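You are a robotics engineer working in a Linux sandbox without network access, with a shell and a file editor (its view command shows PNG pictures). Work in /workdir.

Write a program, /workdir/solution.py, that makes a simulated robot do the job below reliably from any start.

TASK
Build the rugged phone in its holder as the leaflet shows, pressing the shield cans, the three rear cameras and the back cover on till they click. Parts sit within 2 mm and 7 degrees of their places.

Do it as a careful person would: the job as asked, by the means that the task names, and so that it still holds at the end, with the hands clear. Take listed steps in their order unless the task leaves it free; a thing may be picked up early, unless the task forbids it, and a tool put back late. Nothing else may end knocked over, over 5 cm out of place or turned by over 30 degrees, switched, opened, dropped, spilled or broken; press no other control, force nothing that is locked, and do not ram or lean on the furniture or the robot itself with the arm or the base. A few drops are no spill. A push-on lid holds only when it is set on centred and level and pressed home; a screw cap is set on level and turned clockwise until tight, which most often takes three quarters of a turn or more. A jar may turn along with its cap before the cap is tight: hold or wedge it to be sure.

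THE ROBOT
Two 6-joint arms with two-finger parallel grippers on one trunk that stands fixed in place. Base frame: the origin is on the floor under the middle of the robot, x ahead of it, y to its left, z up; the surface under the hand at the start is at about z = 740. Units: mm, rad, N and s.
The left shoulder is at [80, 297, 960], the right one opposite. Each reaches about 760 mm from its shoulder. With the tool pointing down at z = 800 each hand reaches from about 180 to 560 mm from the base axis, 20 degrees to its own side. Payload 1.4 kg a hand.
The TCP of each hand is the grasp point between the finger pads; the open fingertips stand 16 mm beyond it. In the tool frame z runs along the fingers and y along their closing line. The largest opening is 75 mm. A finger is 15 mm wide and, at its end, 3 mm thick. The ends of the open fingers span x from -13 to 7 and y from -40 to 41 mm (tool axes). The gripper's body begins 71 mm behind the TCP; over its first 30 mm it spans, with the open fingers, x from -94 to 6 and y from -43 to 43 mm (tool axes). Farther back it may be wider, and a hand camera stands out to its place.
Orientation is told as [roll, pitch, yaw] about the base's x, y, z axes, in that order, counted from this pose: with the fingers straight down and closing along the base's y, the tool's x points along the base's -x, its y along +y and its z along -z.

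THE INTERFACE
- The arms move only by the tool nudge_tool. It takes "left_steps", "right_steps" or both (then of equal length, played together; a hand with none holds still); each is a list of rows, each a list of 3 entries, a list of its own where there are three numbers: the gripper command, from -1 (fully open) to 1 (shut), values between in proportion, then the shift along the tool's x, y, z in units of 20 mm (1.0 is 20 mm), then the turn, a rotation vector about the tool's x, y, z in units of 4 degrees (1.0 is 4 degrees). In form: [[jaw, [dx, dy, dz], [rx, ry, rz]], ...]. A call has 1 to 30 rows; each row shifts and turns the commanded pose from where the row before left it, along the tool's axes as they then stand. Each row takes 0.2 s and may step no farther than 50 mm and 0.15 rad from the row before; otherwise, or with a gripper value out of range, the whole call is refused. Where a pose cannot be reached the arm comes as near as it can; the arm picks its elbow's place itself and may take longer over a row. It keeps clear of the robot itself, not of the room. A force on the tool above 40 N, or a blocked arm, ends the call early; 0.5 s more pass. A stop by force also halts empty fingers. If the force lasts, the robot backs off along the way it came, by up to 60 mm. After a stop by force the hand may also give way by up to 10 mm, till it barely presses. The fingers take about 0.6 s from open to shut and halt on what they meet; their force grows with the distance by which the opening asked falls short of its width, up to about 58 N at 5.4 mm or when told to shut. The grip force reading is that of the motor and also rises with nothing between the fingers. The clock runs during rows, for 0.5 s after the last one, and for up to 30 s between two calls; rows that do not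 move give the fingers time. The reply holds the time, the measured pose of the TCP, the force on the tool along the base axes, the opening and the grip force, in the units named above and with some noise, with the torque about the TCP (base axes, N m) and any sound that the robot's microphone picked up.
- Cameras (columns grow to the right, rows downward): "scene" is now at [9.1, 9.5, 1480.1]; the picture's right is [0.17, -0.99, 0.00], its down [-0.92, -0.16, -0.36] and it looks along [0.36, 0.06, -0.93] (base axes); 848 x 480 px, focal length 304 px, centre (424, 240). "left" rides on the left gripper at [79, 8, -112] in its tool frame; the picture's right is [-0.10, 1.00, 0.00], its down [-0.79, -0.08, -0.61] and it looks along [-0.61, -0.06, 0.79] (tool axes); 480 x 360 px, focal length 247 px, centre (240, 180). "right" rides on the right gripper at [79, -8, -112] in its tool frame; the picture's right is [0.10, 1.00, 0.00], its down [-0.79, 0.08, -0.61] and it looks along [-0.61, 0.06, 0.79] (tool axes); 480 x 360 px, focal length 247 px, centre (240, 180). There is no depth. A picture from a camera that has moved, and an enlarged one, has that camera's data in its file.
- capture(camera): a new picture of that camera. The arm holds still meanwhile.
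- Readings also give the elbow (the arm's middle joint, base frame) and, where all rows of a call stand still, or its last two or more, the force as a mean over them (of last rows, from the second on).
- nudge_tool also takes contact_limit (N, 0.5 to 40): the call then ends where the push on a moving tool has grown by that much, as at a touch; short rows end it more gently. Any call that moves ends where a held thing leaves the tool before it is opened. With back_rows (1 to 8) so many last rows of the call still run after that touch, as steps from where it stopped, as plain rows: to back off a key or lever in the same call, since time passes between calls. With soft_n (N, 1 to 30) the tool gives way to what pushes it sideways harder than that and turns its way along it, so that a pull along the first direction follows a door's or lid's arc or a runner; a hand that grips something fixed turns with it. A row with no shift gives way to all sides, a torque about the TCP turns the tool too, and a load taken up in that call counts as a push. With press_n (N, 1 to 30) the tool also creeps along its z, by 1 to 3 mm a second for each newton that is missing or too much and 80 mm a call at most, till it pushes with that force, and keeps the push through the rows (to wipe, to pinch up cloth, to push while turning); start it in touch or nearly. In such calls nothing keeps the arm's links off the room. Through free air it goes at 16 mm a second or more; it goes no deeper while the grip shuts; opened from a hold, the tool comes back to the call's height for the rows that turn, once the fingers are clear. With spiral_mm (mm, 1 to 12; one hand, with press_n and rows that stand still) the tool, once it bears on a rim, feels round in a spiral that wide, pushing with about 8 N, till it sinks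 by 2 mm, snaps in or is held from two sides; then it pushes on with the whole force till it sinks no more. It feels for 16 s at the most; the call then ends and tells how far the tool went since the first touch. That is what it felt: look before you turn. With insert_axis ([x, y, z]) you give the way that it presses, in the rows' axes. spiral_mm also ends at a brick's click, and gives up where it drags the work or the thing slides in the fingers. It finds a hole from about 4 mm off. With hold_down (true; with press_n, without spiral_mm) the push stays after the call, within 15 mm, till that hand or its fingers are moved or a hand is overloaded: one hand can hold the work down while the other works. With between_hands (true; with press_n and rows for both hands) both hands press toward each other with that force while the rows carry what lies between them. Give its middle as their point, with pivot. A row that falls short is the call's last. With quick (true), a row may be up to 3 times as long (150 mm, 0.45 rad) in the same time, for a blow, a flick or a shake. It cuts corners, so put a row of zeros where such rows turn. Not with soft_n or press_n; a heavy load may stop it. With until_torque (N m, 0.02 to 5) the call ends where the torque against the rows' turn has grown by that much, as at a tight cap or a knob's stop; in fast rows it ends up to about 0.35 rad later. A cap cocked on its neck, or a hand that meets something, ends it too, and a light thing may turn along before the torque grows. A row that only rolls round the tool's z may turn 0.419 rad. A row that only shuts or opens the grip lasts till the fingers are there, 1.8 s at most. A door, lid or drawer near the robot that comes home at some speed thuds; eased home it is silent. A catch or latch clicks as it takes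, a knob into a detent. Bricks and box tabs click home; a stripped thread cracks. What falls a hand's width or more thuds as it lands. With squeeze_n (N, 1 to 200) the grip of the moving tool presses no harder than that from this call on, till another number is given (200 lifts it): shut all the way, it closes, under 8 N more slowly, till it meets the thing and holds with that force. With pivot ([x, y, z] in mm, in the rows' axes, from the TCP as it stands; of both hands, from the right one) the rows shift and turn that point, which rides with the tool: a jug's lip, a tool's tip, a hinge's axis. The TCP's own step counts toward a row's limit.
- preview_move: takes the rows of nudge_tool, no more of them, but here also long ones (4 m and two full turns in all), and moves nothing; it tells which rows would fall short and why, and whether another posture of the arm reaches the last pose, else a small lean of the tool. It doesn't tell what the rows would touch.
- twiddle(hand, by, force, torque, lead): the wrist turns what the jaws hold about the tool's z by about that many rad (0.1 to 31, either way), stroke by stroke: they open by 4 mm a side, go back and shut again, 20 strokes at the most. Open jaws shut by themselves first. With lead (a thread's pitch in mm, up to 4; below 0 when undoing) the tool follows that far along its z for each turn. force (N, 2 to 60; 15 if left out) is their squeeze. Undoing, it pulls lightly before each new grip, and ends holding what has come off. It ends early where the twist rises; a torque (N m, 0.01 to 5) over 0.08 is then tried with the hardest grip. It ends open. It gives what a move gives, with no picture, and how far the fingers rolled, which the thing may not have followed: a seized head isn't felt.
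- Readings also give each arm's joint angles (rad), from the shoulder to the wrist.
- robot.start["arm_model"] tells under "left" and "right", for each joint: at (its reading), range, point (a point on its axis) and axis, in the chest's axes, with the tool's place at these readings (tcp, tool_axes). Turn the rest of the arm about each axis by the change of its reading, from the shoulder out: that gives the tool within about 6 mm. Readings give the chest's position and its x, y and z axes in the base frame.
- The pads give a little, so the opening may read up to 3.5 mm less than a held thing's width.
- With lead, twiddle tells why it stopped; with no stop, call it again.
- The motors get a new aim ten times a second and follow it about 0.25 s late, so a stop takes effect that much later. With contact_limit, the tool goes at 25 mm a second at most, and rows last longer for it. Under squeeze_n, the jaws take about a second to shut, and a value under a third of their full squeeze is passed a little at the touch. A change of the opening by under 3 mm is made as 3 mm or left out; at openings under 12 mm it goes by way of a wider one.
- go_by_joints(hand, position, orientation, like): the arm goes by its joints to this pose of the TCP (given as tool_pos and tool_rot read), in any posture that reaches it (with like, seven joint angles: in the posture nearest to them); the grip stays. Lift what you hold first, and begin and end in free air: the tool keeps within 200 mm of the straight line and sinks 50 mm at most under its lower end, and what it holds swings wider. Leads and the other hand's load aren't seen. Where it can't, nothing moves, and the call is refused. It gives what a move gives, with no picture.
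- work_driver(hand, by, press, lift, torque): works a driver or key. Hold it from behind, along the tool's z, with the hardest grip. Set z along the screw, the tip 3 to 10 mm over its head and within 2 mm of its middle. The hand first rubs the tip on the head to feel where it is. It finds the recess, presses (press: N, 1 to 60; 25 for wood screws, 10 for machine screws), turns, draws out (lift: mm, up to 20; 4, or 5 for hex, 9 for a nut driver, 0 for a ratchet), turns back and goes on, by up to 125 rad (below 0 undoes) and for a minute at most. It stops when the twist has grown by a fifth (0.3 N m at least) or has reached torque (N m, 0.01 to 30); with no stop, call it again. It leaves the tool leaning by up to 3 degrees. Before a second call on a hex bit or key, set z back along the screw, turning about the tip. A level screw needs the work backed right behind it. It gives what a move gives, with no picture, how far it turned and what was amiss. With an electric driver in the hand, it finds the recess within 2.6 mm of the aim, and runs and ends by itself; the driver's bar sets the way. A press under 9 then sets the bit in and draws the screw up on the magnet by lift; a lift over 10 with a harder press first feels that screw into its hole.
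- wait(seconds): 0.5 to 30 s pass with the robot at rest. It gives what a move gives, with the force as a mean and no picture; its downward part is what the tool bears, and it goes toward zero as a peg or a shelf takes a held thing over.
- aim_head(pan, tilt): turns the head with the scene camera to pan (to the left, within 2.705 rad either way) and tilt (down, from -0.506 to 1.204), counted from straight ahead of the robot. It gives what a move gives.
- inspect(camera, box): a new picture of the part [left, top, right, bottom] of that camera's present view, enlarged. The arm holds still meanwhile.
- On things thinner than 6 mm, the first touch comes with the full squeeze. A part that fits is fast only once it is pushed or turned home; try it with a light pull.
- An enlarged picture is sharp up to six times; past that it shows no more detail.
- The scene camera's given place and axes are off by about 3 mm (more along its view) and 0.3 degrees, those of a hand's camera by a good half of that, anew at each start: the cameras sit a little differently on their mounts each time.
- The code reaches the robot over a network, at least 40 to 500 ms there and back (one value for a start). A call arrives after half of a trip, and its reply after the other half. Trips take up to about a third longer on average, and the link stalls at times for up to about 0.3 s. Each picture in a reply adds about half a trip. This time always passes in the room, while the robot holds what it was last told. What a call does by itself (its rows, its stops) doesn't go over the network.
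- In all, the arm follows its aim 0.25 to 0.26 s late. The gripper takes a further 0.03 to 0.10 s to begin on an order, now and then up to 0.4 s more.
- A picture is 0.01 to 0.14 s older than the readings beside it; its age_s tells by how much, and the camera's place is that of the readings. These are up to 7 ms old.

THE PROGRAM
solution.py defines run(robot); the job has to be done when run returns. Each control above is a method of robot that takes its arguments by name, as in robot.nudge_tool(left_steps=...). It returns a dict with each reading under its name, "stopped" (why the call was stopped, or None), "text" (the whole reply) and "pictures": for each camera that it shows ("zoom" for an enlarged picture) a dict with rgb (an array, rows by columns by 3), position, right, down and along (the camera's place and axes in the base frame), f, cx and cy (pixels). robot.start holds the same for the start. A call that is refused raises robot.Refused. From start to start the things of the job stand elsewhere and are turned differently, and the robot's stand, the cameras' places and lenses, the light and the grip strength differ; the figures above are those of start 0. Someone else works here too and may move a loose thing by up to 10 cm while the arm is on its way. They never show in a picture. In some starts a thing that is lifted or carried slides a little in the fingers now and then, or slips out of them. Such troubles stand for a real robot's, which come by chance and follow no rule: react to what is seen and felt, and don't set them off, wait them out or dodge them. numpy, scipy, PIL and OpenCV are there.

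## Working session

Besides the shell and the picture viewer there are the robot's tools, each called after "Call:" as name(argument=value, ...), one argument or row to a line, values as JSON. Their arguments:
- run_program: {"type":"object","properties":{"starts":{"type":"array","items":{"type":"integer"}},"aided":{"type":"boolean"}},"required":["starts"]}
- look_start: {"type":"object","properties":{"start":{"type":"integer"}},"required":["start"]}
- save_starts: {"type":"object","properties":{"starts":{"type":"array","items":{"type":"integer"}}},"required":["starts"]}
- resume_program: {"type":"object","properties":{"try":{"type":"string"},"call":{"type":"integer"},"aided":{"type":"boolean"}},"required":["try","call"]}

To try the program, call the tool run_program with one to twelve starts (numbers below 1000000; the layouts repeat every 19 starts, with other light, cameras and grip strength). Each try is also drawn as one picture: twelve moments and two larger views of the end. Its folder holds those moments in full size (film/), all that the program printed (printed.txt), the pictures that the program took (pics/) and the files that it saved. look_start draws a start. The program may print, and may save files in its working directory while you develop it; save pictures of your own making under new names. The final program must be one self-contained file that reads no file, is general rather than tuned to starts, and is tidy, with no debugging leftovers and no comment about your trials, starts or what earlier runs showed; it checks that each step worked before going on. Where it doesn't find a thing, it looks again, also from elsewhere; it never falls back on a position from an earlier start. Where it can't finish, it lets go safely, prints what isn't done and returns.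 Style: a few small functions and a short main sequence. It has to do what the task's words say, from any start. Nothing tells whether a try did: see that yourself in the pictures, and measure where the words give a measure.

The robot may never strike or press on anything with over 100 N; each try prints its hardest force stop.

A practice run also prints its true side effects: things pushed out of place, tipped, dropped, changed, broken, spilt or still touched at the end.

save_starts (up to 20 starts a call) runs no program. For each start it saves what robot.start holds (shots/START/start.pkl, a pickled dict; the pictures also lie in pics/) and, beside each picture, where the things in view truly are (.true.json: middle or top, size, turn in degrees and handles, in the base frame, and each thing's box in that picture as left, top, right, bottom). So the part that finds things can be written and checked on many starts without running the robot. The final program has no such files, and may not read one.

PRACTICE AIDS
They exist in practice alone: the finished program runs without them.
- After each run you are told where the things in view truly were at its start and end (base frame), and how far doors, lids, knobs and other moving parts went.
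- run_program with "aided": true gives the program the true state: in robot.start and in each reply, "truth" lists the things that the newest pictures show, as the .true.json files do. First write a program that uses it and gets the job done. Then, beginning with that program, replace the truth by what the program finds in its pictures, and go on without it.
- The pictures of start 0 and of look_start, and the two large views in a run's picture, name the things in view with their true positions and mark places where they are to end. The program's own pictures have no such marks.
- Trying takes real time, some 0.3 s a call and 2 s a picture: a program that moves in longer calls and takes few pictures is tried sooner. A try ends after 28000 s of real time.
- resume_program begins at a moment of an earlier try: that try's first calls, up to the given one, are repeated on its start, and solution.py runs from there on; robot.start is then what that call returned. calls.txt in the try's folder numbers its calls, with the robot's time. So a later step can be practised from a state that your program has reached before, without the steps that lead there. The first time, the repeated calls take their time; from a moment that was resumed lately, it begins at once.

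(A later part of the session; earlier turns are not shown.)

```bash
cd /workdir && ls -la src && sed -n '60,260p' src/e_arm.py
```

```text
total 64
drwxr-xr-x 2 agent agent  4096 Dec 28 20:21 .
drwxr-xr-x 9 agent agent  4096 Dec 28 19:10 ..
-rw-r--r-- 1 agent agent    76 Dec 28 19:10 a_head.py
-rw-r--r-- 1 agent agent  9276 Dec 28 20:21 b_model.py
-rw-r--r-- 1 agent agent   960 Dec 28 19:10 c_geom.py
-rw-r--r-- 1 agent agent 12893 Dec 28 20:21 d_vision.py
-rw-r--r-- 1 agent agent 14223 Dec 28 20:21 e_arm.py
-rw-r--r-- 1 agent agent  3246 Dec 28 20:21 f_plan.py
        for _ in range(rounds):
            now, J = self.forward(q + offsets)
            gap = scale * np.c_[T[:, :3, 3] - now[:, :3, 3], Rotation.from_matrix(T[:, :3, :3] @ now[:, :3, :3].mT).as_rotvec()]
            J, step = J * scale[:, None], 0 * q
            for _ in range(2):
                J = J * ~((q <= self.range[0]) & (step < 0) | (q >= self.range[1]) & (step > 0))[:, None]
                step = np.linalg.solve(J.mT @ J + 4 * np.eye(6), J.mT @ gap[..., None])[..., 0]
            q = np.clip(q + step / np.maximum(1, np.abs(step).max(1, keepdims=True) / 0.3), *self.range)
        return q, np.linalg.norm(gap, axis=1)


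class Arm(Chain):
    """One arm: its readings, what has been learnt about their errors, and moves that allow for its friction."""

    def __init__(self, robot, side):
        super().__init__(robot.start, side)
        self.robot, self.side, self.jaw = robot, side, 75.0
        # The readings' errors: six joint offsets, the sag of three joints under load, and the mat's place and turn.
        self.errors, self.cov = np.zeros(13), np.diag(np.r_[[0.04] * 6, [0.015] * 3, 8, 8, 6, 0.01] ** 2)
        # How far each joint trails its command: whichever way it moves, and on top of that against its motion.
        self.drag, self.drag_cov = np.c_[np.zeros(6), FRICTION], np.tile(np.diag([0.005, 0.002]) ** 2, (6, 1, 1))
        self.q = np.array(robot.start[side + '_joint angles'])[JOINTS]
        self.turret = self.q[0]
        self.note(robot.start)
        self.aim, self.command = self.reading, self.q
        self.camera = self.mount = inv(self.reading) @ camera_pose(robot.start['pictures'][side])
        self.reset(self.q)

    def note(self, reply):
        """Takes in the readings of a reply."""
        self.reply, self.width, self.force = reply, reply[self.side + '_width'], np.array(reply[self.side + '_force'])
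        axes = Rotation.from_euler('xyz', reply[self.side + '_tool_rot']).as_matrix() @ UPRIGHT
        self.read(pose(reply[self.side + '_tool_pos'], axes) @ TIPS, np.array(reply[self.side + '_joint angles'])[JOINTS])

    def read(self, T, near):
        q = self.inverse(T, near, 2)[0][0]
        moved, self.reading, self.q = np.abs(q - self.q).sum(), T, q
        self.turret = np.clip(self.turret, q[0] - SLACK, q[0] + SLACK)
        self.cov[:6, :6] += np.eye(6) * 0.002 ** 2 * min(moved, 1)
        self.drag_cov[:, 0, 0] += np.array([0.001, 0.004, 0.004, 0.004, 0.003, 0.001]) ** 2 * moved ** 2

    def offsets(self, q, errors):
        return errors[:6] + np.r_[0, errors[6:9], 0, 0] * self.forward(q)[1][:, 2] / 300

    def pose(self, change=0):
        """Where the hand truly is, in the mat frame."""
        errors = self.errors + change
        q = np.r_[self.turret, self.q[1:]] + self.offsets(self.q, errors)
        return inv(flat(*errors[9:12], np.degrees(errors[12]))) @ self.forward(q)[0][0]

    def angles(self, targets):
        """What the joints read with the hand at poses in the mat frame, and by how many mm each falls short."""
        targets = flat(*self.errors[9:12], np.degrees(self.errors[12])) @ targets
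        q = self.inverse(targets, rounds=12)[0]
        offsets = self.offsets(q - self.errors[:6], self.errors)
        return self.inverse(targets, q - offsets, 6, offsets)

    def reach(self, target):
        q, short = self.angles(target)
        if short[0] > 1:
            raise Failed('a pose is out of reach')
        return q[0]

    def learn(self, seen, cov):
        """Corrects the errors by the camera's pose as a picture shows it."""
        ahead = self.mount @ pose((0, 0, FOCUS))
        back = inv(self.pose() @ ahead)
        H = np.transpose([step_of(back @ self.pose(d * 1e-5) @ ahead) / 1e-5 for d in np.eye(13)])
        gain = self.cov @ H.T @ np.linalg.inv(H @ self.cov @ H.T + cov)
        self.errors = self.errors + gain @ step_of(back @ seen @ pose((0, 0, FOCUS)))
        self.cov = self.cov - gain @ H @ self.cov
        self.cov = (self.cov + self.cov.T) / 2

    def send(self, commands, **options):
        """Moves through the commanded joint angles, one row each."""
        rows = []
        for aim in self.forward(np.clip(commands, *self.range))[0]:
            step = step_of(TIPS @ inv(self.aim) @ aim @ inv(TIPS))
            parts = int(max(np.linalg.norm(step[:3]) / 45, np.linalg.norm(step[3:]) / 0.14)) + 1
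            for k in range(parts, 0, -1):
                step = step_of(TIPS @ inv(self.aim) @ aim @ inv(TIPS)) / k
                rows.append([float(np.clip(1 - self.jaw / 37.5, -1, 1)), list(step[:3] / 20), list(np.degrees(step[3:]) / 4)])
                self.aim = aim if k == 1 else self.aim @ inv(TIPS) @ step_pose(step) @ TIPS
        self.command = commands[-1]
        for first in range(0, len(rows), 30):
            self.note(self.robot.nudge_tool(**{self.side + '_steps': rows[first:first + 30]}, **options))
            if self.reply['stopped']:
                raise Stopped(self.reply['stopped'])

    def reset(self, command):
        """Goes to a command by its absolute pose: a stop or a push leaves the robot's own aim elsewhere."""
        self.command = np.clip(command, *self.range)
        self.aim = self.forward(self.command)[0][0]
        tool = self.aim @ inv(TIPS)
        self.note(self.robot.go_by_joints(hand=self.side, position=list(tool[:3, 3]), like=list(np.insert(self.command, 2, 0)),
                                          orientation=list(Rotation.from_matrix(tool[:3, :3] @ UPRIGHT).as_euler('xyz'))))

    def trailed(self, command, way):
        """Learns from how far the joints have stayed behind a command after a free move the given ways."""
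        H = np.c_[np.ones(6), way]
        PH = np.einsum('jab,jb->ja', self.drag_cov, H)
        gain = PH / ((PH * H).sum(1) + 0.003 ** 2)[:, None]
        self.drag += gain * np.clip(command - self.q - (self.drag * H).sum(1), -0.012, 0.012)[:, None]
        self.drag_cov -= gain[:, :, None] * PH[:, None]

    def rise(self, q):
        """Joint steps that raise the fingertips by 1 mm, with every joint in motion so that none sticks."""
        J = self.forward(q)[1][0]
        return np.linalg.solve(np.vstack([J[:3], np.eye(6)[[0, 2, 5]]]), [0, 0, 1, 0.0008, -0.0016, 0.0006])

    def descent(self, q, heights):
        """Commands that come down to the joint angles through the given heights above them."""
        up = self.rise(q)
        return q + self.drag[:, 0] - self.drag[:, 1] * np.sign(up) + np.outer(heights, up)

    def come_down(self, target, height=20, before=(), push=0):
        """Comes straight down to a pose from above it, and rests there or bears on it as if push mm deeper."""
        q = self.reach(target) - np.r_[SLACK, np.zeros(5)]
        commands = self.descent(q, height * np.array([1, 1, 0.6, 0.3, 0.12, 0.04, 0, 0, 0]))
        if push:
            self.send([*before, *commands[:-3], *self.descent(q, [-push / 2, -push, -push])])
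        else:
            self.send([*before, *commands, q + self.drag[:, 0]])
            self.trailed(commands[-1], -np.sign(self.rise(q)))

    def lift(self, height):
        """Goes straight up."""
        up = self.rise(self.q)
        self.send(self.q + self.drag[:, 0] + self.drag[:, 1] * np.sign(up) + np.outer([3, min(8, height), height, height], up))

    def travel(self, target, height=20):
        """Goes over to a pose, by way of the point above it."""
        q = self.reach(target)
        ends = np.array([self.command, self.descent(q, [height])[0]])
        places = self.forward(ends)[0][:, :3, 3]
        count = int(max(np.linalg.norm(places[1] - places[0]) / 22, np.abs(ends[1] - ends[0]).max() / 0.09)) + 2
        share = (1 - np.cos(np.pi * np.arange(1, count) / count))[:, None] / 2
        path = ends[0] + share * (ends[1] - ends[0])
        poses = self.forward(path)[0]
        poses[:, :3, 3] = places[0] + share * (places[1] - places[0])
        self.come_down(target, height, self.inverse(poses, path, 6)[0])

    def grip(self, jaw, **options):
        self.jaw = jaw
        self.send([self.command] * 2, **options)

    def view(self, box=None):
        """A new picture of the hand's camera, or of a part of its view, with the fingers masked."""
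        if box is None:
            picture = self.robot.capture(camera=self.side)['pictures'][self.side]
        else:
            picture = self.robot.inspect(camera=self.side, box=[float(b) for b in box])['pictures']['zoom']
        self.read(camera_pose(picture) @ inv(self.camera), self.q)
        view = View(picture, self.mount)
        for s in SIDES:
            corners = np.array([[(x, s * (self.width / 2 + y), z) for x in (-5.3, far) for y in (-0.2, thick + 1)] for z, far, thick in FINGER])
            for k in range(len(FINGER) - 1):
                outline = cv2.convexHull(np.rint(view.pixels(corners[k:k + 2].reshape(-1, 3))).astype(np.int32))
                cv2.fillConvexPoly(view.free, outline, 0)
        view.free[max(0, int(view.pixels(np.array([-5, 40, 74]))[1])):] = 0
        view.free = cv2.erode(view.free, np.ones((7, 7), np.uint8))
        view.T = self.pose() @ self.mount
        return view

    def calibrate(self):
        """Corrects the camera's mount by where it shows the open fingertips against the mat."""
        rays = []
        for point in FINGERTIPS:
            middle = View(self.robot.start['pictures'][self.side], self.mount).pixels(point)
            view = self.view(np.r_[middle - (40, 30), middle + (40, 30)])
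            view.T = self.mount
            rays.append(view.rays(fingertip(view)[None])[0])
        across = np.eye(3) - np.einsum('ka,kb->kab', rays, rays)
        eye = np.linalg.lstsq(np.vstack(across), np.einsum('kab,kb->ka', across, FINGERTIPS).ravel())[0]
        if np.abs(np.einsum('kab,kb->ka', across, FINGERTIPS - eye)).max() > 0.4 or np.linalg.norm(eye - self.camera[:3, 3]) > 9:
            raise Failed('the fingertips are not clear in the picture')
        self.mount = pose(eye, self.mount[:3, :3])
        self.cov[:6, :6] += np.eye(6) * 0.01 ** 2

    def look(self, things, others=(), close=None):
        """Looks, finds the hand's true pose by the things of known place, and gives the views.

        close: a point in the mat frame and the size in mm of what is to be seen enlarged round it.
        """
        views = [self.view()]
        guess, best = views[0].T, (0, None, None)
        for reach, roll in ((0, 0), (40, 0), (60, 4), (60, -4), (60, 8), (60, -8)):
            views[0].T = guess @ inv(self.mount) @ flat(0, 0, 0, roll) @ self.mount
            best = max(best, (*place_camera(views, things, others, reach), views[0].T), key=lambda b: b[0])
            if best[0] > 0.62:
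                break
        share, cov, views[0].T = best
        if share < 0.45:
            raise Failed('the hand camera finds no bearings')
        if close is not None:
            point, size = close
            half = np.clip(size / 2 * views[0].f / np.linalg.norm(point - guess[:3, 3]), 40, 200) * np.array([1, 0.75])
            middle = np.clip(views[0].pixels(point), half, (480, 360) - half)
            views.append(self.view(np.r_[middle - half, middle + half]))
            views[1].T = views[0].T
            share, cov = place_camera(views, things, others, 0, rounds=(5, 3))
```

```bash
cd /workdir && ls src dev && wc -l src/*.py && cat src/a_head.py src/b_model.py src/c_geom.py
```

```text
dev:
P.json
ba.pkl
ba.py
base.py
e1.py
e10.py
e2.py
e3.py
e4.py
e5.py
e6.py
e7.py
e8.py
e9.py
fr10.pkl
fr3.pkl
groups.pkl
kin.py
lib.py
log10.pkl
log3.pkl
model_t.py
mont.py
pre.py
reach.py
t1.py
t10.py
t11.py
t12.py
t13.py
t14.py
t15.py
t16.py
t17.py
t2.py
t3.py
t4.py
t5.py
t6.py
t7.py
t8.py
t9.py
tips.pkl
tools.py

src:
a_head.py
b_model.py
c_geom.py
d_vision.py
e_arm.py
f_plan.py
    4 src/a_head.py
  141 src/b_model.py
   44 src/c_geom.py
  239 src/d_vision.py
  265 src/e_arm.py
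   69 src/f_plan.py
  762 total
import cv2
import numpy as np
from scipy.spatial.transform import Rotation


# ---------------------------------------------------------------- shapes
# Lengths are in mm. The "mat frame" has its origin on the mat under the phone's middle, x across the phone and
# y toward its camera end. A shape is a list of upright solids, turned as the part lies in the phone.

MAT, TABLE, PINK, NAVY = (85, 145, 200), (165, 160, 150), (230, 175, 185), (40, 50, 110)
WHITE, SILVER, STEEL, GREY = (232, 228, 212), (205, 203, 200), (120, 145, 170), (135, 135, 137)
DARK, BLACK, ORANGE, BROWN = (70, 70, 70), (50, 50, 50), (228, 128, 48), (150, 75, 30)
PCB, GREEN, RED, BLUE, GOLD = (42, 72, 145), (35, 115, 55), (235, 95, 85), (65, 100, 195), (205, 165, 75)
FOAM, FLOOR, PCB_TOP, WALL, PIN_TOP = 7.85, 15.4, 1.45, 2.5, 26.5
SIDES = (-1, 1)


def box(x, y, sx, sy, z0, z1, top, side=None, corner=0.0):
    """One solid: middle, half sizes, heights, corner radius, colour of its top and of its sides."""
    return [[x, y, sx / 2, sy / 2, z0, z1, corner, *top, *(side or np.multiply(top, 0.75))]]


def disc(x, y, d, z0, z1, top, side=None):
    return box(x, y, d, d, z0, z1, top, side, d / 2)


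def label(x, y, sx, sy, z, colour, corner=0.0):
    return box(x, y, sx, sy, z - 0.3, z + 0.05, colour, colour, corner)


def dot(x, y, d, z, colour):
    return label(x, y, d, d, z, colour, d / 2)


def join(shapes):
    return sum(shapes, [])


def fence(x, y, sx, sy, z0, z1, thick, colour, side):
    """Four walls round an opening of sx by sy."""
    return join(box(x + s * (sx + thick) / 2, y, thick, sy + 2 * thick, z0, z1, colour, side)
                + box(x, y + s * (sy + thick) / 2, sx, thick, z0, z1, colour, side) for s in SIDES)


def pocket(x, y, sx, sy, floor=ORANGE, wall=BROWN):
    return label(x, y, sx + 0.5, sy + 0.5, FLOOR, floor) + fence(x, y, sx + 0.5, sy + 0.5, FLOOR, FLOOR + 1.5, 1.1, GREY, wall) \
        + fence(x, y, sx + 2.7, sy + 2.7, FLOOR, FLOOR + WALL, 0.4, GREY, GREY)


def socket(x, y, sx, sy):
    top = PCB_TOP + WALL
    return label(x, y, sx + 0.8, sy + 0.8, PCB_TOP, BLACK) + fence(x, y, sx + 0.8, sy + 0.8, PCB_TOP, top - 1.15, 0.9, SILVER, BLACK) \
        + fence(x, y, sx + 2.6, sy + 2.6, top - 1.2, top, 0.35, SILVER, SILVER) + fence(x, y, sx + 3.3, sy + 3.3, PCB_TOP, top, 0.03, SILVER, PCB)


def lens(size, ring):
    return box(0, 0, size - 0.15, size - 0.15, 0, 5.7, SILVER, STEEL, 1) + label(0, 0, size - 1.45, size - 1.45, 6.45, BLACK) \
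        + disc(0, 0, size - 2.3, 6.5, 8.35, ring) + dot(0, 0, size - 4.55, 8.35, BLACK) + dot(0, 0, size * 0.29, 8.4, NAVY)


def can(size, columns, colour, side):
    return box(0, 0, size - 0.2, 9.8, 0, 3.7, colour, side, 1) \
        + join(dot(4 * k - 2 * columns + 2, 2 * s, 0.95, 3.95, DARK) for k in range(columns) for s in SIDES)


def window(x0, x1, x, size):
    """The strip of the bracket's plate from x0 to x1, with a square window at x."""
    return join(box((a + b) / 2, 0, b - a, 35, 4.3, 5.5, BLACK) for a, b in ((x0, x - size / 2), (x + size / 2, x1))) \
        + join(box(x, (a + b) / 2, size, b - a, 4.3, 5.5, BLACK) for a, b in ((-17.5, 6.5 - size / 2), (6.5 + size / 2, 17.5)))


MAT_SHAPE = box(-62.2, 0, 328.6, 698.8, -8, 0, MAT, (150, 130, 90), 5)
GRID_X, GRID_Y = np.arange(-197, 84, 20.0), np.arange(-330, 331, 20.0)
HOLDER = box(0, 0, 108, 198, 0, 11.55, WHITE, (170, 175, 170), 7) + join(
    box(45.25 * a, 78.4 * b, 6.1, 30, 11.55, 14.8, WHITE) + box(26.8 * a, 90.3 * b, 30.9, 6.1, 11.55, 14.8, WHITE) for a in SIDES for b in SIDES)
FRAME = box(0, 0, 81.8, 171.9, 11.55, FLOOR, GREY, BLACK, 10) + join(
    box(38.1 * s, 0, 1.5, 151.5, FLOOR, FLOOR + WALL, GREY, DARK) + box(0, 83.1 * s, 61.5, 1.5, FLOOR, FLOOR + WALL, GREY, DARK) for s in SIDES) \
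    + pocket(26, 74, 12, 12) + pocket(0, 74, 20, 12) + pocket(-26, 74, 15, 12) + pocket(26.25, -56.5, 17.5, 15) + pocket(-21, -56.5, 28, 15) \
    + pocket(32.6, 14, 5, 20) + pocket(-32.6, -34, 5, 20) + pocket(0, -10, 54, 70, DARK, BLACK) + dot(5, -56.5, 13.5, FLOOR + 1.45, ORANGE) \
    + join(disc(x, y, 2.9, FLOOR, 25.4, GOLD, (150, 105, 30)) for x, y in ((30, 36.5), (-32.5, 36.5), (32.5, -34), (-32.5, 14), (17, -72), (-12, -72)))
ANTENNA = box(0, 0, 4.95, 20, 0, 6.15, GREEN, corner=1) + join(label(0, 4.72 * k, 3.1, 3.1, 6.2, (240, 210, 110)) for k in (-1.5, -0.5, 0.5, 1.5))
SHAPES = {
    'main board': box(0, 0, 71.9, 35, 0, PCB_TOP, PCB, corner=2) + socket(22.5, 6.5, 12, 12) + socket(1, 6.5, 14, 14)
    + socket(-23, 6.5, 17, 17) + socket(14, -10.5, 17, 10) + socket(-16, -10.5, 24, 10),
    'headphone socket': box(0, 0, 14.95, 11.9, 0, 6.3, WHITE, corner=1) + label(0, 0, 5.4, 11.3, 6.35, BLACK),
    'earpiece': box(0, 0, 19.75, 11.75, 0, 6.35, BLACK, corner=1) + label(0, 0, 16.1, 8.55, 6.4, (150, 150, 145), 2),
    'selfie camera': box(0, 0, 11.8, 11.8, 0, 5.3, BLACK, corner=1) + disc(0, 0, 8, 5.3, 6.9, BLACK) + dot(0, 0, 2.6, 6.9, NAVY),
    'long shield can': can(24, 5, SILVER, STEEL),
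    'short shield can': can(17, 3, GOLD, (115, 115, 70)),
    'large camera': lens(17, BLACK),
    'medium camera': lens(14, BLUE),
    'small camera': lens(12, (200, 55, 45)),
    'camera bracket': window(-36, -10, -23, 18) + window(-10, 12, 1, 15) + window(12, 36, 22.5, 13),
    'loudspeaker': box(0, 0, 27.75, 14.7, 0, 6.8, BLACK, corner=1) + label(0, 0, 22.55, 10.6, 6.85, (150, 150, 145), 2.5),
    'vibration motor': disc(0, 0, 12.9, 0, 6, (170, 170, 165), STEEL) + dot(0, 0, 9.1, 6.55, BLUE),
    'sim reader': box(0, 0, 17.25, 14.65, 0, 5.8, SILVER, STEEL, 1) + label(0, 0, 14.75, 6.05, 5.9, (85, 80, 65)),
    'charge port board': box(0, 0, 46, 14, 0, PCB_TOP, PCB, corner=1) + box(0.1, -3.3, 8.6, 7.6, PCB_TOP, 4.35, (185, 180, 172), GREY, 1),
    'port guard': box(0, 0, 50, 14.1, 3.9, 5.45, WHITE, corner=1.5) + join(box(21.7 * s, 0, 1.5, 11.7, 0, 3.9, WHITE) for s in SIDES)
    + dot(17, 2.1, 3.9, 5.45, GREY) + dot(-12, 2.1, 3.9, 5.45, GREY),
    'far antenna strip': ANTENNA,
    'near antenna strip': ANTENNA,
    'battery': box(0, 0, 53.9, 70.1, 0, 7, (215, 212, 212), (160, 170, 185), 2) + label(0, 30.45, 52.3, 7.65, 7, RED)
    + box(0, 36.6, 12, 3.8, 0.8, 4.3, (205, 125, 50)),
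    'charging coil': box(0, 0, 72, 56, 0, 1.4, DARK, corner=2.5) + disc(0, 0, 41.6, 1.4, 4.4, (190, 120, 70), (110, 60, 30)) + dot(0, 0, 16.6, 4.4, DARK),
    'back cover': box(0, 0, 82, 172, 0, 14.5, (225, 115, 60), (160, 70, 30), 9) + box(0, 54.2, 68.4, 24, 14.5, 15.6, BLACK, corner=4)
    + box(0, -3, 25.5, 70, 14.5, 23.5, BLACK, corner=4),
}
# The kit's foam blocks: middle, size, and the turn in degrees of the part that belongs on each.
KIT = {
    'main board': (3, 160, 49.8, 21.8, 0), 'headphone socket': (43, 322, 12, 9, 0), 'earpiece': (43, 225, 9, 17, 90),
    'selfie camera': (43, 275, 9, 9, 0), 'long shield can': (-27, 225, 21, 7, 0), 'short shield can': (-27, 275, 7, 14, 90),
    'large camera': (-97, 225, 14, 14, 0), 'medium camera': (-97, 275, 11, 11, 0), 'small camera': (-97, 322, 9, 9, 0),
    'camera bracket': (-132, 160, 69.9, 30, 0), 'loudspeaker': (43, -255, 25, 12, 0), 'vibration motor': (43, -315, 10, 10, 0),
    'sim reader': (-22, -255, 12, 14.5, 90), 'charge port board': (-127, -255, 35.9, 9.9, 0), 'port guard': (-127, -315, 45.9, 10.8, 0),
    'far antenna strip': (-12, -315, 4.9, 17, 0), 'near antenna strip': (-57, -315, 4.9, 17, 0),
    'battery': (13, -170, 39.9, 54, 0), 'charging coil': (-122, -170, 53.9, 40, 0),
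}
BOARD = MAT_SHAPE + HOLDER + join(box(x, y, sx, sy, 0, FOAM, PINK, (185, 140, 160)) for x, y, sx, sy, _ in KIT.values())
# The parts in the leaflet's order: the place in the phone, the part that it is measured from, the width to grip
# across x and across y (0: not that way), and how far above its underside the fingers end.
PARTS = {
    'main board': ((0, 47.5, 17.4), None, (0, 35), -0.4),
    'headphone socket': ((-26, 74, FLOOR), None, (15, 12), 2.9),
    'earpiece': ((0, 74, FLOOR), None, (20, 12), 2.9),
    'selfie camera': ((26, 74, FLOOR), None, (12, 12), 2.4),
    'long shield can': ((-16, -10.5, PCB_TOP), 'main board', (24, 10), 1.5),
    'short shield can': ((14, -10.5, PCB_TOP), 'main board', (17, 10), 1.5),
    'large camera': ((-23, 6.5, PCB_TOP), 'main board', (17, 17), 2.6),
    'medium camera': ((1, 6.5, PCB_TOP), 'main board', (14, 14), 2.6),
    'small camera': ((22.5, 6.5, PCB_TOP), 'main board', (12, 12), 2.6),
    'camera bracket': ((0, 47.5, 17.4 + PCB_TOP), None, (0, 35), 2.2),
    'loudspeaker': ((-21, -56.5, FLOOR), None, (28, 15), 3.2),
    'vibration motor': ((5, -56.5, FLOOR), None, (13, 13), 2.8),
    'sim reader': ((26.25, -56.5, FLOOR), None, (17.5, 15), 2.7),
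    'charge port board': ((0, -74.1, 17.4), None, (46, 14), -0.6),
    'port guard': ((0, -74.1, 17.4 + PCB_TOP), None, (50, 14), 2.4),
    'far antenna strip': ((32.6, 14, FLOOR), None, (5, 20), 2.9),
    'near antenna strip': ((-32.6, -34, FLOOR), None, (5, 20), 2.9),
    'battery': ((0, -10, FLOOR), None, (54, 0), 2.8),
    'charging coil': ((0, -10, FLOOR + 7), None, (41.6, 41.6), 1.9),
    'back cover': ((0, 0, FLOOR), None, (25.5, 0), 16),
}
ROUND = ('vibration motor', 'charging coil')
ON_PINS = ('main board', 'camera bracket', 'charge port board', 'port guard', 'charging coil')
CLICKS = ('long shield can', 'short shield can', 'large camera', 'medium camera', 'small camera', 'back cover')
# ---------------------------------------------------------------- poses

def pose(p=(0, 0, 0), rotation=np.eye(3)):
    T = np.eye(4)
    T[:3, :3], T[:3, 3] = rotation, p
    return T


def turn(axes, *degrees):
    return Rotation.from_euler(axes, degrees if len(degrees) > 1 else degrees[0], degrees=True).as_matrix()


def flat(x, y, z, yaw=0.0):
    return pose((x, y, z), turn('z', yaw))


def inv(T):
    return pose(-T[:3, :3].T @ T[:3, 3], T[:3, :3].T)


def carry(T, points):
    return np.asarray(points, float) @ T[:3, :3].T + T[:3, 3]


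def step_pose(step):
    return pose(step[:3], Rotation.from_rotvec(step[3:]).as_matrix())


def step_of(T):
    return np.r_[T[:3, 3], Rotation.from_matrix(T[:3, :3]).as_rotvec()]


def yaw_of(T):
    return np.degrees(np.arctan2(T[1, 0], T[0, 0]))


def lean_of(T):
    return np.degrees(np.arccos(np.clip(T[2, 2], -1, 1)))


def unit(v):
    return v / (np.linalg.norm(v, axis=-1, keepdims=True) + 1e-9)
```

```bash
cd /workdir && cat src/d_vision.py
```

```text
# ---------------------------------------------------------------- seeing

FOCUS = 150


class View:
    """A picture with its camera's pose in the mat frame, and a mask of what the hand doesn't hide."""

    def __init__(self, picture, T):
        self.rgb, self.f, self.T = picture['rgb'].astype(np.float32), picture['f'], T
        self.centre = np.array([picture['cx'], picture['cy']]) - 0.5
        self.free = np.ones(self.rgb.shape[:2], np.uint8)

    def pixels(self, points):
        p = carry(inv(self.T), points)
        return self.centre + self.f * p[..., :2] / np.maximum(p[..., 2:], 1)

    def rays(self, uv):
        return unit(np.c_[(uv - self.centre) / self.f, np.ones(len(uv))]) @ self.T[:3, :3].T

    def shows(self, uv):
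        size = np.array(self.free.shape[::-1])
        at = np.clip(uv, 0, size - 1).astype(int)
        return ((uv > 3) & (uv < size - 4)).all(1) & (self.free[at[:, 1], at[:, 0]] > 0)

    def sample(self, uv):
        return cv2.remap(self.rgb, uv.astype(np.float32), None, cv2.INTER_LINEAR, borderMode=cv2.BORDER_REPLICATE)


def camera_pose(picture):
    axes = np.column_stack([picture['right'], picture['down'], picture['along']])
    return pose(picture['position'], Rotation.from_matrix(axes).as_matrix())


def cast(things, eye, rays):
    """How far each ray goes among the things, given as (solids, pose), and the colour that it meets."""
    depth, colour = np.full(len(rays), 1e4), np.tile(np.array(TABLE, float), (len(rays), 1))
    for solids, T in things:
        solids, o, d = np.asarray(solids), carry(inv(T), eye), rays @ T[:3, :3] + 1e-9
        low = np.c_[solids[:, :2] - solids[:, 2:4], solids[:, 4]] - o
        high = np.c_[solids[:, :2] + solids[:, 2:4], solids[:, 5]] - o
        middle, reach = (low + high) / 2, np.linalg.norm(high - low, axis=1) / 2
        r, s = np.nonzero((d @ middle.T) ** 2 > (middle ** 2).sum(1) - reach ** 2)
        a, b = low[s] / d[r], high[s] / d[r]
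        enter, leave = np.minimum(a, b), np.maximum(a, b)
        k = solids[s, 6] >= solids[s, 2:4].max(1)
        dk, mk = d[r[k], :2], middle[s[k], :2]
        dd = (dk ** 2).sum(1)
        along = (dk * mk).sum(1) / dd
        half = along ** 2 - ((mk ** 2).sum(1) - solids[s[k], 2] ** 2) / dd
        half = np.sign(half) * np.sqrt(np.abs(half))
        enter[k, :2], leave[k, :2] = (along - half)[:, None], (along + half)[:, None]
        t = enter.max(1)
        hits = np.flatnonzero((t < leave.min(1)) & (t > 0) & (t < depth[r]))
        hits = hits[np.argsort(-t[hits])]
        depth[r[hits]] = t[hits]
        colour[r[hits]] = np.where((enter[hits, 2] >= t[hits])[:, None], solids[s[hits], 7:10], solids[s[hits], 10:13])
    return depth, colour


def rims(solids, eye, spacing):
    """Points and directions along the rims of the solids, and up the flanks of tall round ones."""
    out = []
    for index, (x, y, hx, hy, z0, z1, corner) in enumerate(np.asarray(solids)[:, :7]):
        if corner >= max(hx, hy):
            a = np.linspace(0, 2 * np.pi, max(10, int(2 * np.pi * hx / spacing)), endpoint=False)
            n = np.c_[np.cos(a), np.sin(a)]
            xy = n * hx + (x, y)
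            across = unit(np.array([y - eye[1], eye[0] - x]))
            out += [[[*((x, y) + s * hx * across), z, 0, 0, 1, index]] for s in (-1, 1) for z in np.arange(z0 + 2.5, z1 - 1, spacing)]
        else:
            xs, ys = ((np.arange(k) + 0.5) / k * 2 * h - h for h in (hx - corner, hy - corner)
                      for k in [int(2 * h / spacing + 0.5) or 1])
            xy = np.vstack([np.c_[0 * ys + s * hx, ys] for s in (-1, 1)] + [np.c_[xs, 0 * xs + s * hy] for s in (-1, 1)]) + (x, y)
            n = np.repeat([[-1, 0], [1, 0], [0, -1], [0, 1]], [len(ys)] * 2 + [len(xs)] * 2, 0)
        rows = np.c_[xy, np.full(len(xy), z1), -n[:, 1], n[:, 0], np.zeros(len(xy)), np.full(len(xy), index)]
        out.append(rows)
        if z1 - z0 > 0.5:
            out.append(rows[((eye[:2] - xy) * n).sum(1) > 0] - (0, 0, z1 - z0, 0, 0, 0, 0))
    return np.vstack(out)


class Edges:
    """The edge points of some things that a view should show, with the change of colour across each."""

    def __init__(self, view, things, others=(), grid=False, gap=5):
        eye, rows = view.T[:3, 3], []
        for number, (solids, T) in enumerate(things):
            solids = np.asarray(solids)
            distance = max(np.linalg.norm(T[:3, 3] - eye) if solids[:, 2].max() < 100 else eye[2], 120)
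            r = rims(solids, carry(inv(T), eye), gap * distance / view.f)
            rows.append(np.c_[carry(T, r[:, :3]), r[:, 3:6] @ T[:3, :3].T, r[:, 6], np.full(len(r), number)])
        if grid:
            rows.append([[x, y + 10, 0, 0, 1, 0, -1, -1] for x in GRID_X for y in GRID_Y[:-1]]
                        + [[x + 10, y, 0, 1, 0, 0, -2, -1] for x in GRID_X[:-1] for y in GRID_Y])
        rows = np.vstack(rows)
        rows = rows[view.shows(view.pixels(rows[:, :3]))]
        uv = view.pixels(rows[:, :3])
        tangent = view.pixels(rows[:, :3] + rows[:, 3:6]) - uv
        normal = unit(tangent)[:, ::-1] * (1, -1)
        depth, colour = cast([*things, *others], eye, view.rays(np.vstack([uv, uv + 1.5 * normal, uv - 1.5 * normal])))
        n, line = len(rows), rows[:, 6] < 0
        change = colour[n:2 * n] - colour[2 * n:]
        change[line] = 20
        keep = (depth[:n] > np.linalg.norm(rows[:, :3] - eye, axis=1) - 0.3) & (np.linalg.norm(change, axis=1) > 30)
        self.view, self.points, self.normal, self.change, self.line = view, rows[keep, :3], normal[keep], change[keep], line[keep]
        self.rows, self.length = rows[keep], np.linalg.norm(tangent[keep], axis=1)

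    def responses(self, reach):
        """How much the picture looks like each edge (0 to 1), at every half pixel across it."""
        uv, across = self.view.pixels(self.points), np.arange(-2 * reach - 4, 2 * reach + 5) / 2
        middle = uv[:, None] + self.normal[:, None] * across[:, None]
        along = self.normal[:, ::-1] * (1, -1) * np.where(self.line, 1.5 * self.length, 1)[:, None]
        profile = np.mean([self.view.sample(middle + k * along[:, None]) for k in (-2, -1, 0, 1, 2)], 0)
        profile = np.einsum('nkc,nc->nk', profile, unit(self.change))
        slope = (profile[:, 6:-2] - profile[:, 2:-6]) / (0.5 * np.linalg.norm(self.change, axis=1)[:, None])
        ridge = (profile[:, 4:-4] - np.maximum(profile[:, 8:], profile[:, :-8])) / 5
        value = np.maximum(np.where(self.line[:, None], ridge, slope), 0)
        return value / (value + 0.5)


def peaks(response, expected, width):
    """The likeliest place of each edge near where it is expected, in pixels, and its strength."""
    reach = (response.shape[1] - 1) / 4
    across = np.arange(1, response.shape[1] - 1) / 2 - reach
    a, b, c = response[:, :-2], response[:, 1:-1], response[:, 2:]
    score = b * ((b >= a) & (b > c)) * np.exp(-0.5 * ((across - expected[:, None]) / width) ** 2)
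    row, k = np.arange(len(b)), score.argmax(1)
    a, b, c = a[row, k], b[row, k], c[row, k]
    return across[k] + np.clip(0.25 * (c - a) / (2 * b - a - c + 1e-6), -0.3, 0.3), b * (score[row, k] > 0)


def slopes(edges, frame):
    """Pixels that each edge point moves across its edge for a small step, in the frame's axes, of what it is on."""
    view = edges.view
    p = carry(inv(view.T), edges.points)
    g = np.c_[edges.normal, -(edges.normal * p[:, :2]).sum(1) / p[:, 2]] * view.f / p[:, 2:]
    g = g @ view.T[:3, :3].T @ frame[:3, :3]
    return np.c_[g, np.cross(carry(inv(frame), edges.points), g)]


def fit(edge_sets, frame, spread, reach, centre=np.zeros(6)):
    """The small step that lays the edges on the pictures' own, given its expected size along and about the frame's axes.

    Also gives the share of the edges that is then found, and the step's covariance.
    """
    J = np.vstack([slopes(e, frame) for e in edge_sets])
    prior = np.diag(1 / np.square(np.r_[spread[:3], np.radians(spread[3:])]))
    if len(J) < 8:
        return np.zeros(6), 0.0, np.linalg.inv(prior)
    response = np.vstack([e.responses(reach) for e in edge_sets if len(e.points)])
    step = np.zeros(6)
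    for width in np.geomspace(reach / 1.5, 0.7, 9):
        found, strength = peaks(response, J @ step, 1.5 * width)
        weight = strength ** 2 / (1 + ((found - J @ step) / width) ** 2) ** 2 / (0.5 + width ** 2)
        H = J.T @ (J * weight[:, None]) + prior
        step = np.linalg.solve(H, J.T @ (weight * found) + prior @ centre)
    return step, np.mean((strength > 0.35) & (np.abs(found - J @ step) < 1.2)), np.linalg.inv(H)


def gradients(view, shrink):
    """The picture's colour slopes along columns and rows, smaller and with strong edges toned down."""
    small = cv2.GaussianBlur(cv2.resize(view.rgb, None, fx=1 / shrink, fy=1 / shrink, interpolation=cv2.INTER_AREA), (0, 0), 0.9)
    g = np.array([cv2.Sobel(small, -1, 1, 0), cv2.Sobel(small, -1, 0, 1)]) / 8
    free = cv2.resize(view.free, small.shape[1::-1], interpolation=cv2.INTER_NEAREST)
    return g * (free / (np.sqrt((g ** 2).sum((0, 3))) + 12))[..., None].astype(np.float32)


def slide(edges, reach, shrink=2, slopes_seen=None):
    """The shift in the picture, up to reach pixels, at which the edges match best, and how well (0 to 1)."""
    g = gradients(edges.view, shrink) if slopes_seen is None else slopes_seen
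    k = ~edges.line
    if k.sum() < 8:
        return np.zeros(2), 0.0
    at = np.rint((edges.view.pixels(edges.points[k]) + 0.5) / shrink - 0.5).astype(int)
    low, size, pad = at.min(0), np.ptp(at, axis=0) + 1, int(reach / shrink) + 1
    score = 0
    for axis in (0, 1):
        template = np.zeros((size[1], size[0], 3), np.float32)
        np.add.at(template, (at[:, 1] - low[1], at[:, 0] - low[0]), unit(edges.change[k]) * edges.normal[k, axis, None])
        padded = cv2.copyMakeBorder(g[axis], pad, pad, pad, pad, cv2.BORDER_CONSTANT)
        window = padded[low[1]:low[1] + size[1] + 2 * pad, low[0]:low[0] + size[0] + 2 * pad]
        score = score + cv2.matchTemplate(window, template, cv2.TM_CCORR)
    _, best, _, where = cv2.minMaxLoc(score)
    return (np.array(where) - pad) * float(shrink), best / k.sum()


def place_camera(views, things, others, reach, spread=(20, 20, 20, 5, 5, 5), rounds=(8, 4, 3)):
    """Corrects the pose that the views share, by the things of known place.

    Gives the share of their edges that is found, and the covariance of the point in focus.
    """
    def move(T):
        for view in views:
            view.T = T

    first = views[0]
    if reach:
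        shift, _ = slide(Edges(first, things, others), reach)
        move(first.T @ pose(rotation=Rotation.from_rotvec(np.array([shift[1], -shift[0], 0]) / first.f).as_matrix()))
    for width in rounds:
        frame = first.T @ pose((0, 0, FOCUS))
        step, share, cov = fit([Edges(v, things, others, grid=width < 5) for v in views], frame, spread, width)
        move(frame @ inv(step_pose(step)) @ pose((0, 0, -FOCUS)))
    return share, cov


def locate(solids, guess, views, others, spread, reach=0):
    """The pose of a thing near a guess, and the share of its edges that is found there.

    reach: how many mm it may lie aside. spread: the expected error along and about its axes.
    """
    view, T = views[-1], guess
    if reach:
        middle = carry(T, (0, 0, np.asarray(solids)[:, 5].mean()))
        shift, _ = slide(Edges(view, [(solids, T)], others), reach * view.f / np.linalg.norm(middle - view.T[:3, 3]))
        ray = view.rays((view.pixels(middle) + shift)[None])[0]
        T = guess = pose(view.T[:3, 3] + ray * (middle[2] - view.T[2, 3]) / ray[2] - middle) @ T
    for width in (8, 4, 3):
        step, share, _ = fit([Edges(v, [(solids, T)], others) for v in views], T, spread, width, step_of(inv(T) @ guess))
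        T = T @ step_pose(step)
    return T, share


def fingertip(view):
    """The middle of the last 6 square mm of the finger that an enlarged view shows against the mat."""
    blue = cv2.GaussianBlur(view.rgb[..., 2] - view.rgb[..., 0], (0, 0), 1.5)
    dark = blue < 0.5 * np.median(blue[view.free > 0])
    labels = cv2.connectedComponents(dark.astype(np.uint8))[1]
    finger = labels == np.bincount(labels[dark & (view.free == 0)], minlength=2).argmax()
    top = finger.any(1).argmax()
    column = int(np.flatnonzero(finger[top]).mean())
    window = np.zeros_like(finger)
    window[max(top - 15, 0):top + 45, max(column - 45, 0):column + 45] = True
    near = cv2.dilate(finger.astype(np.uint8), np.ones((9, 9))) > 0
    finger = window & near & (blue < (np.median(blue[window & ~near]) + np.median(blue[window & finger])) / 2)
    counts = finger.sum(1)
    weight = finger * np.clip((6 * (view.f / FOCUS) ** 2 - np.cumsum(counts) + counts) / np.maximum(counts, 1), 0, 1)[:, None]
    return (np.indices(finger.shape)[::-1] * weight).sum((1, 2)) / (weight.sum() + 1e-9)
```

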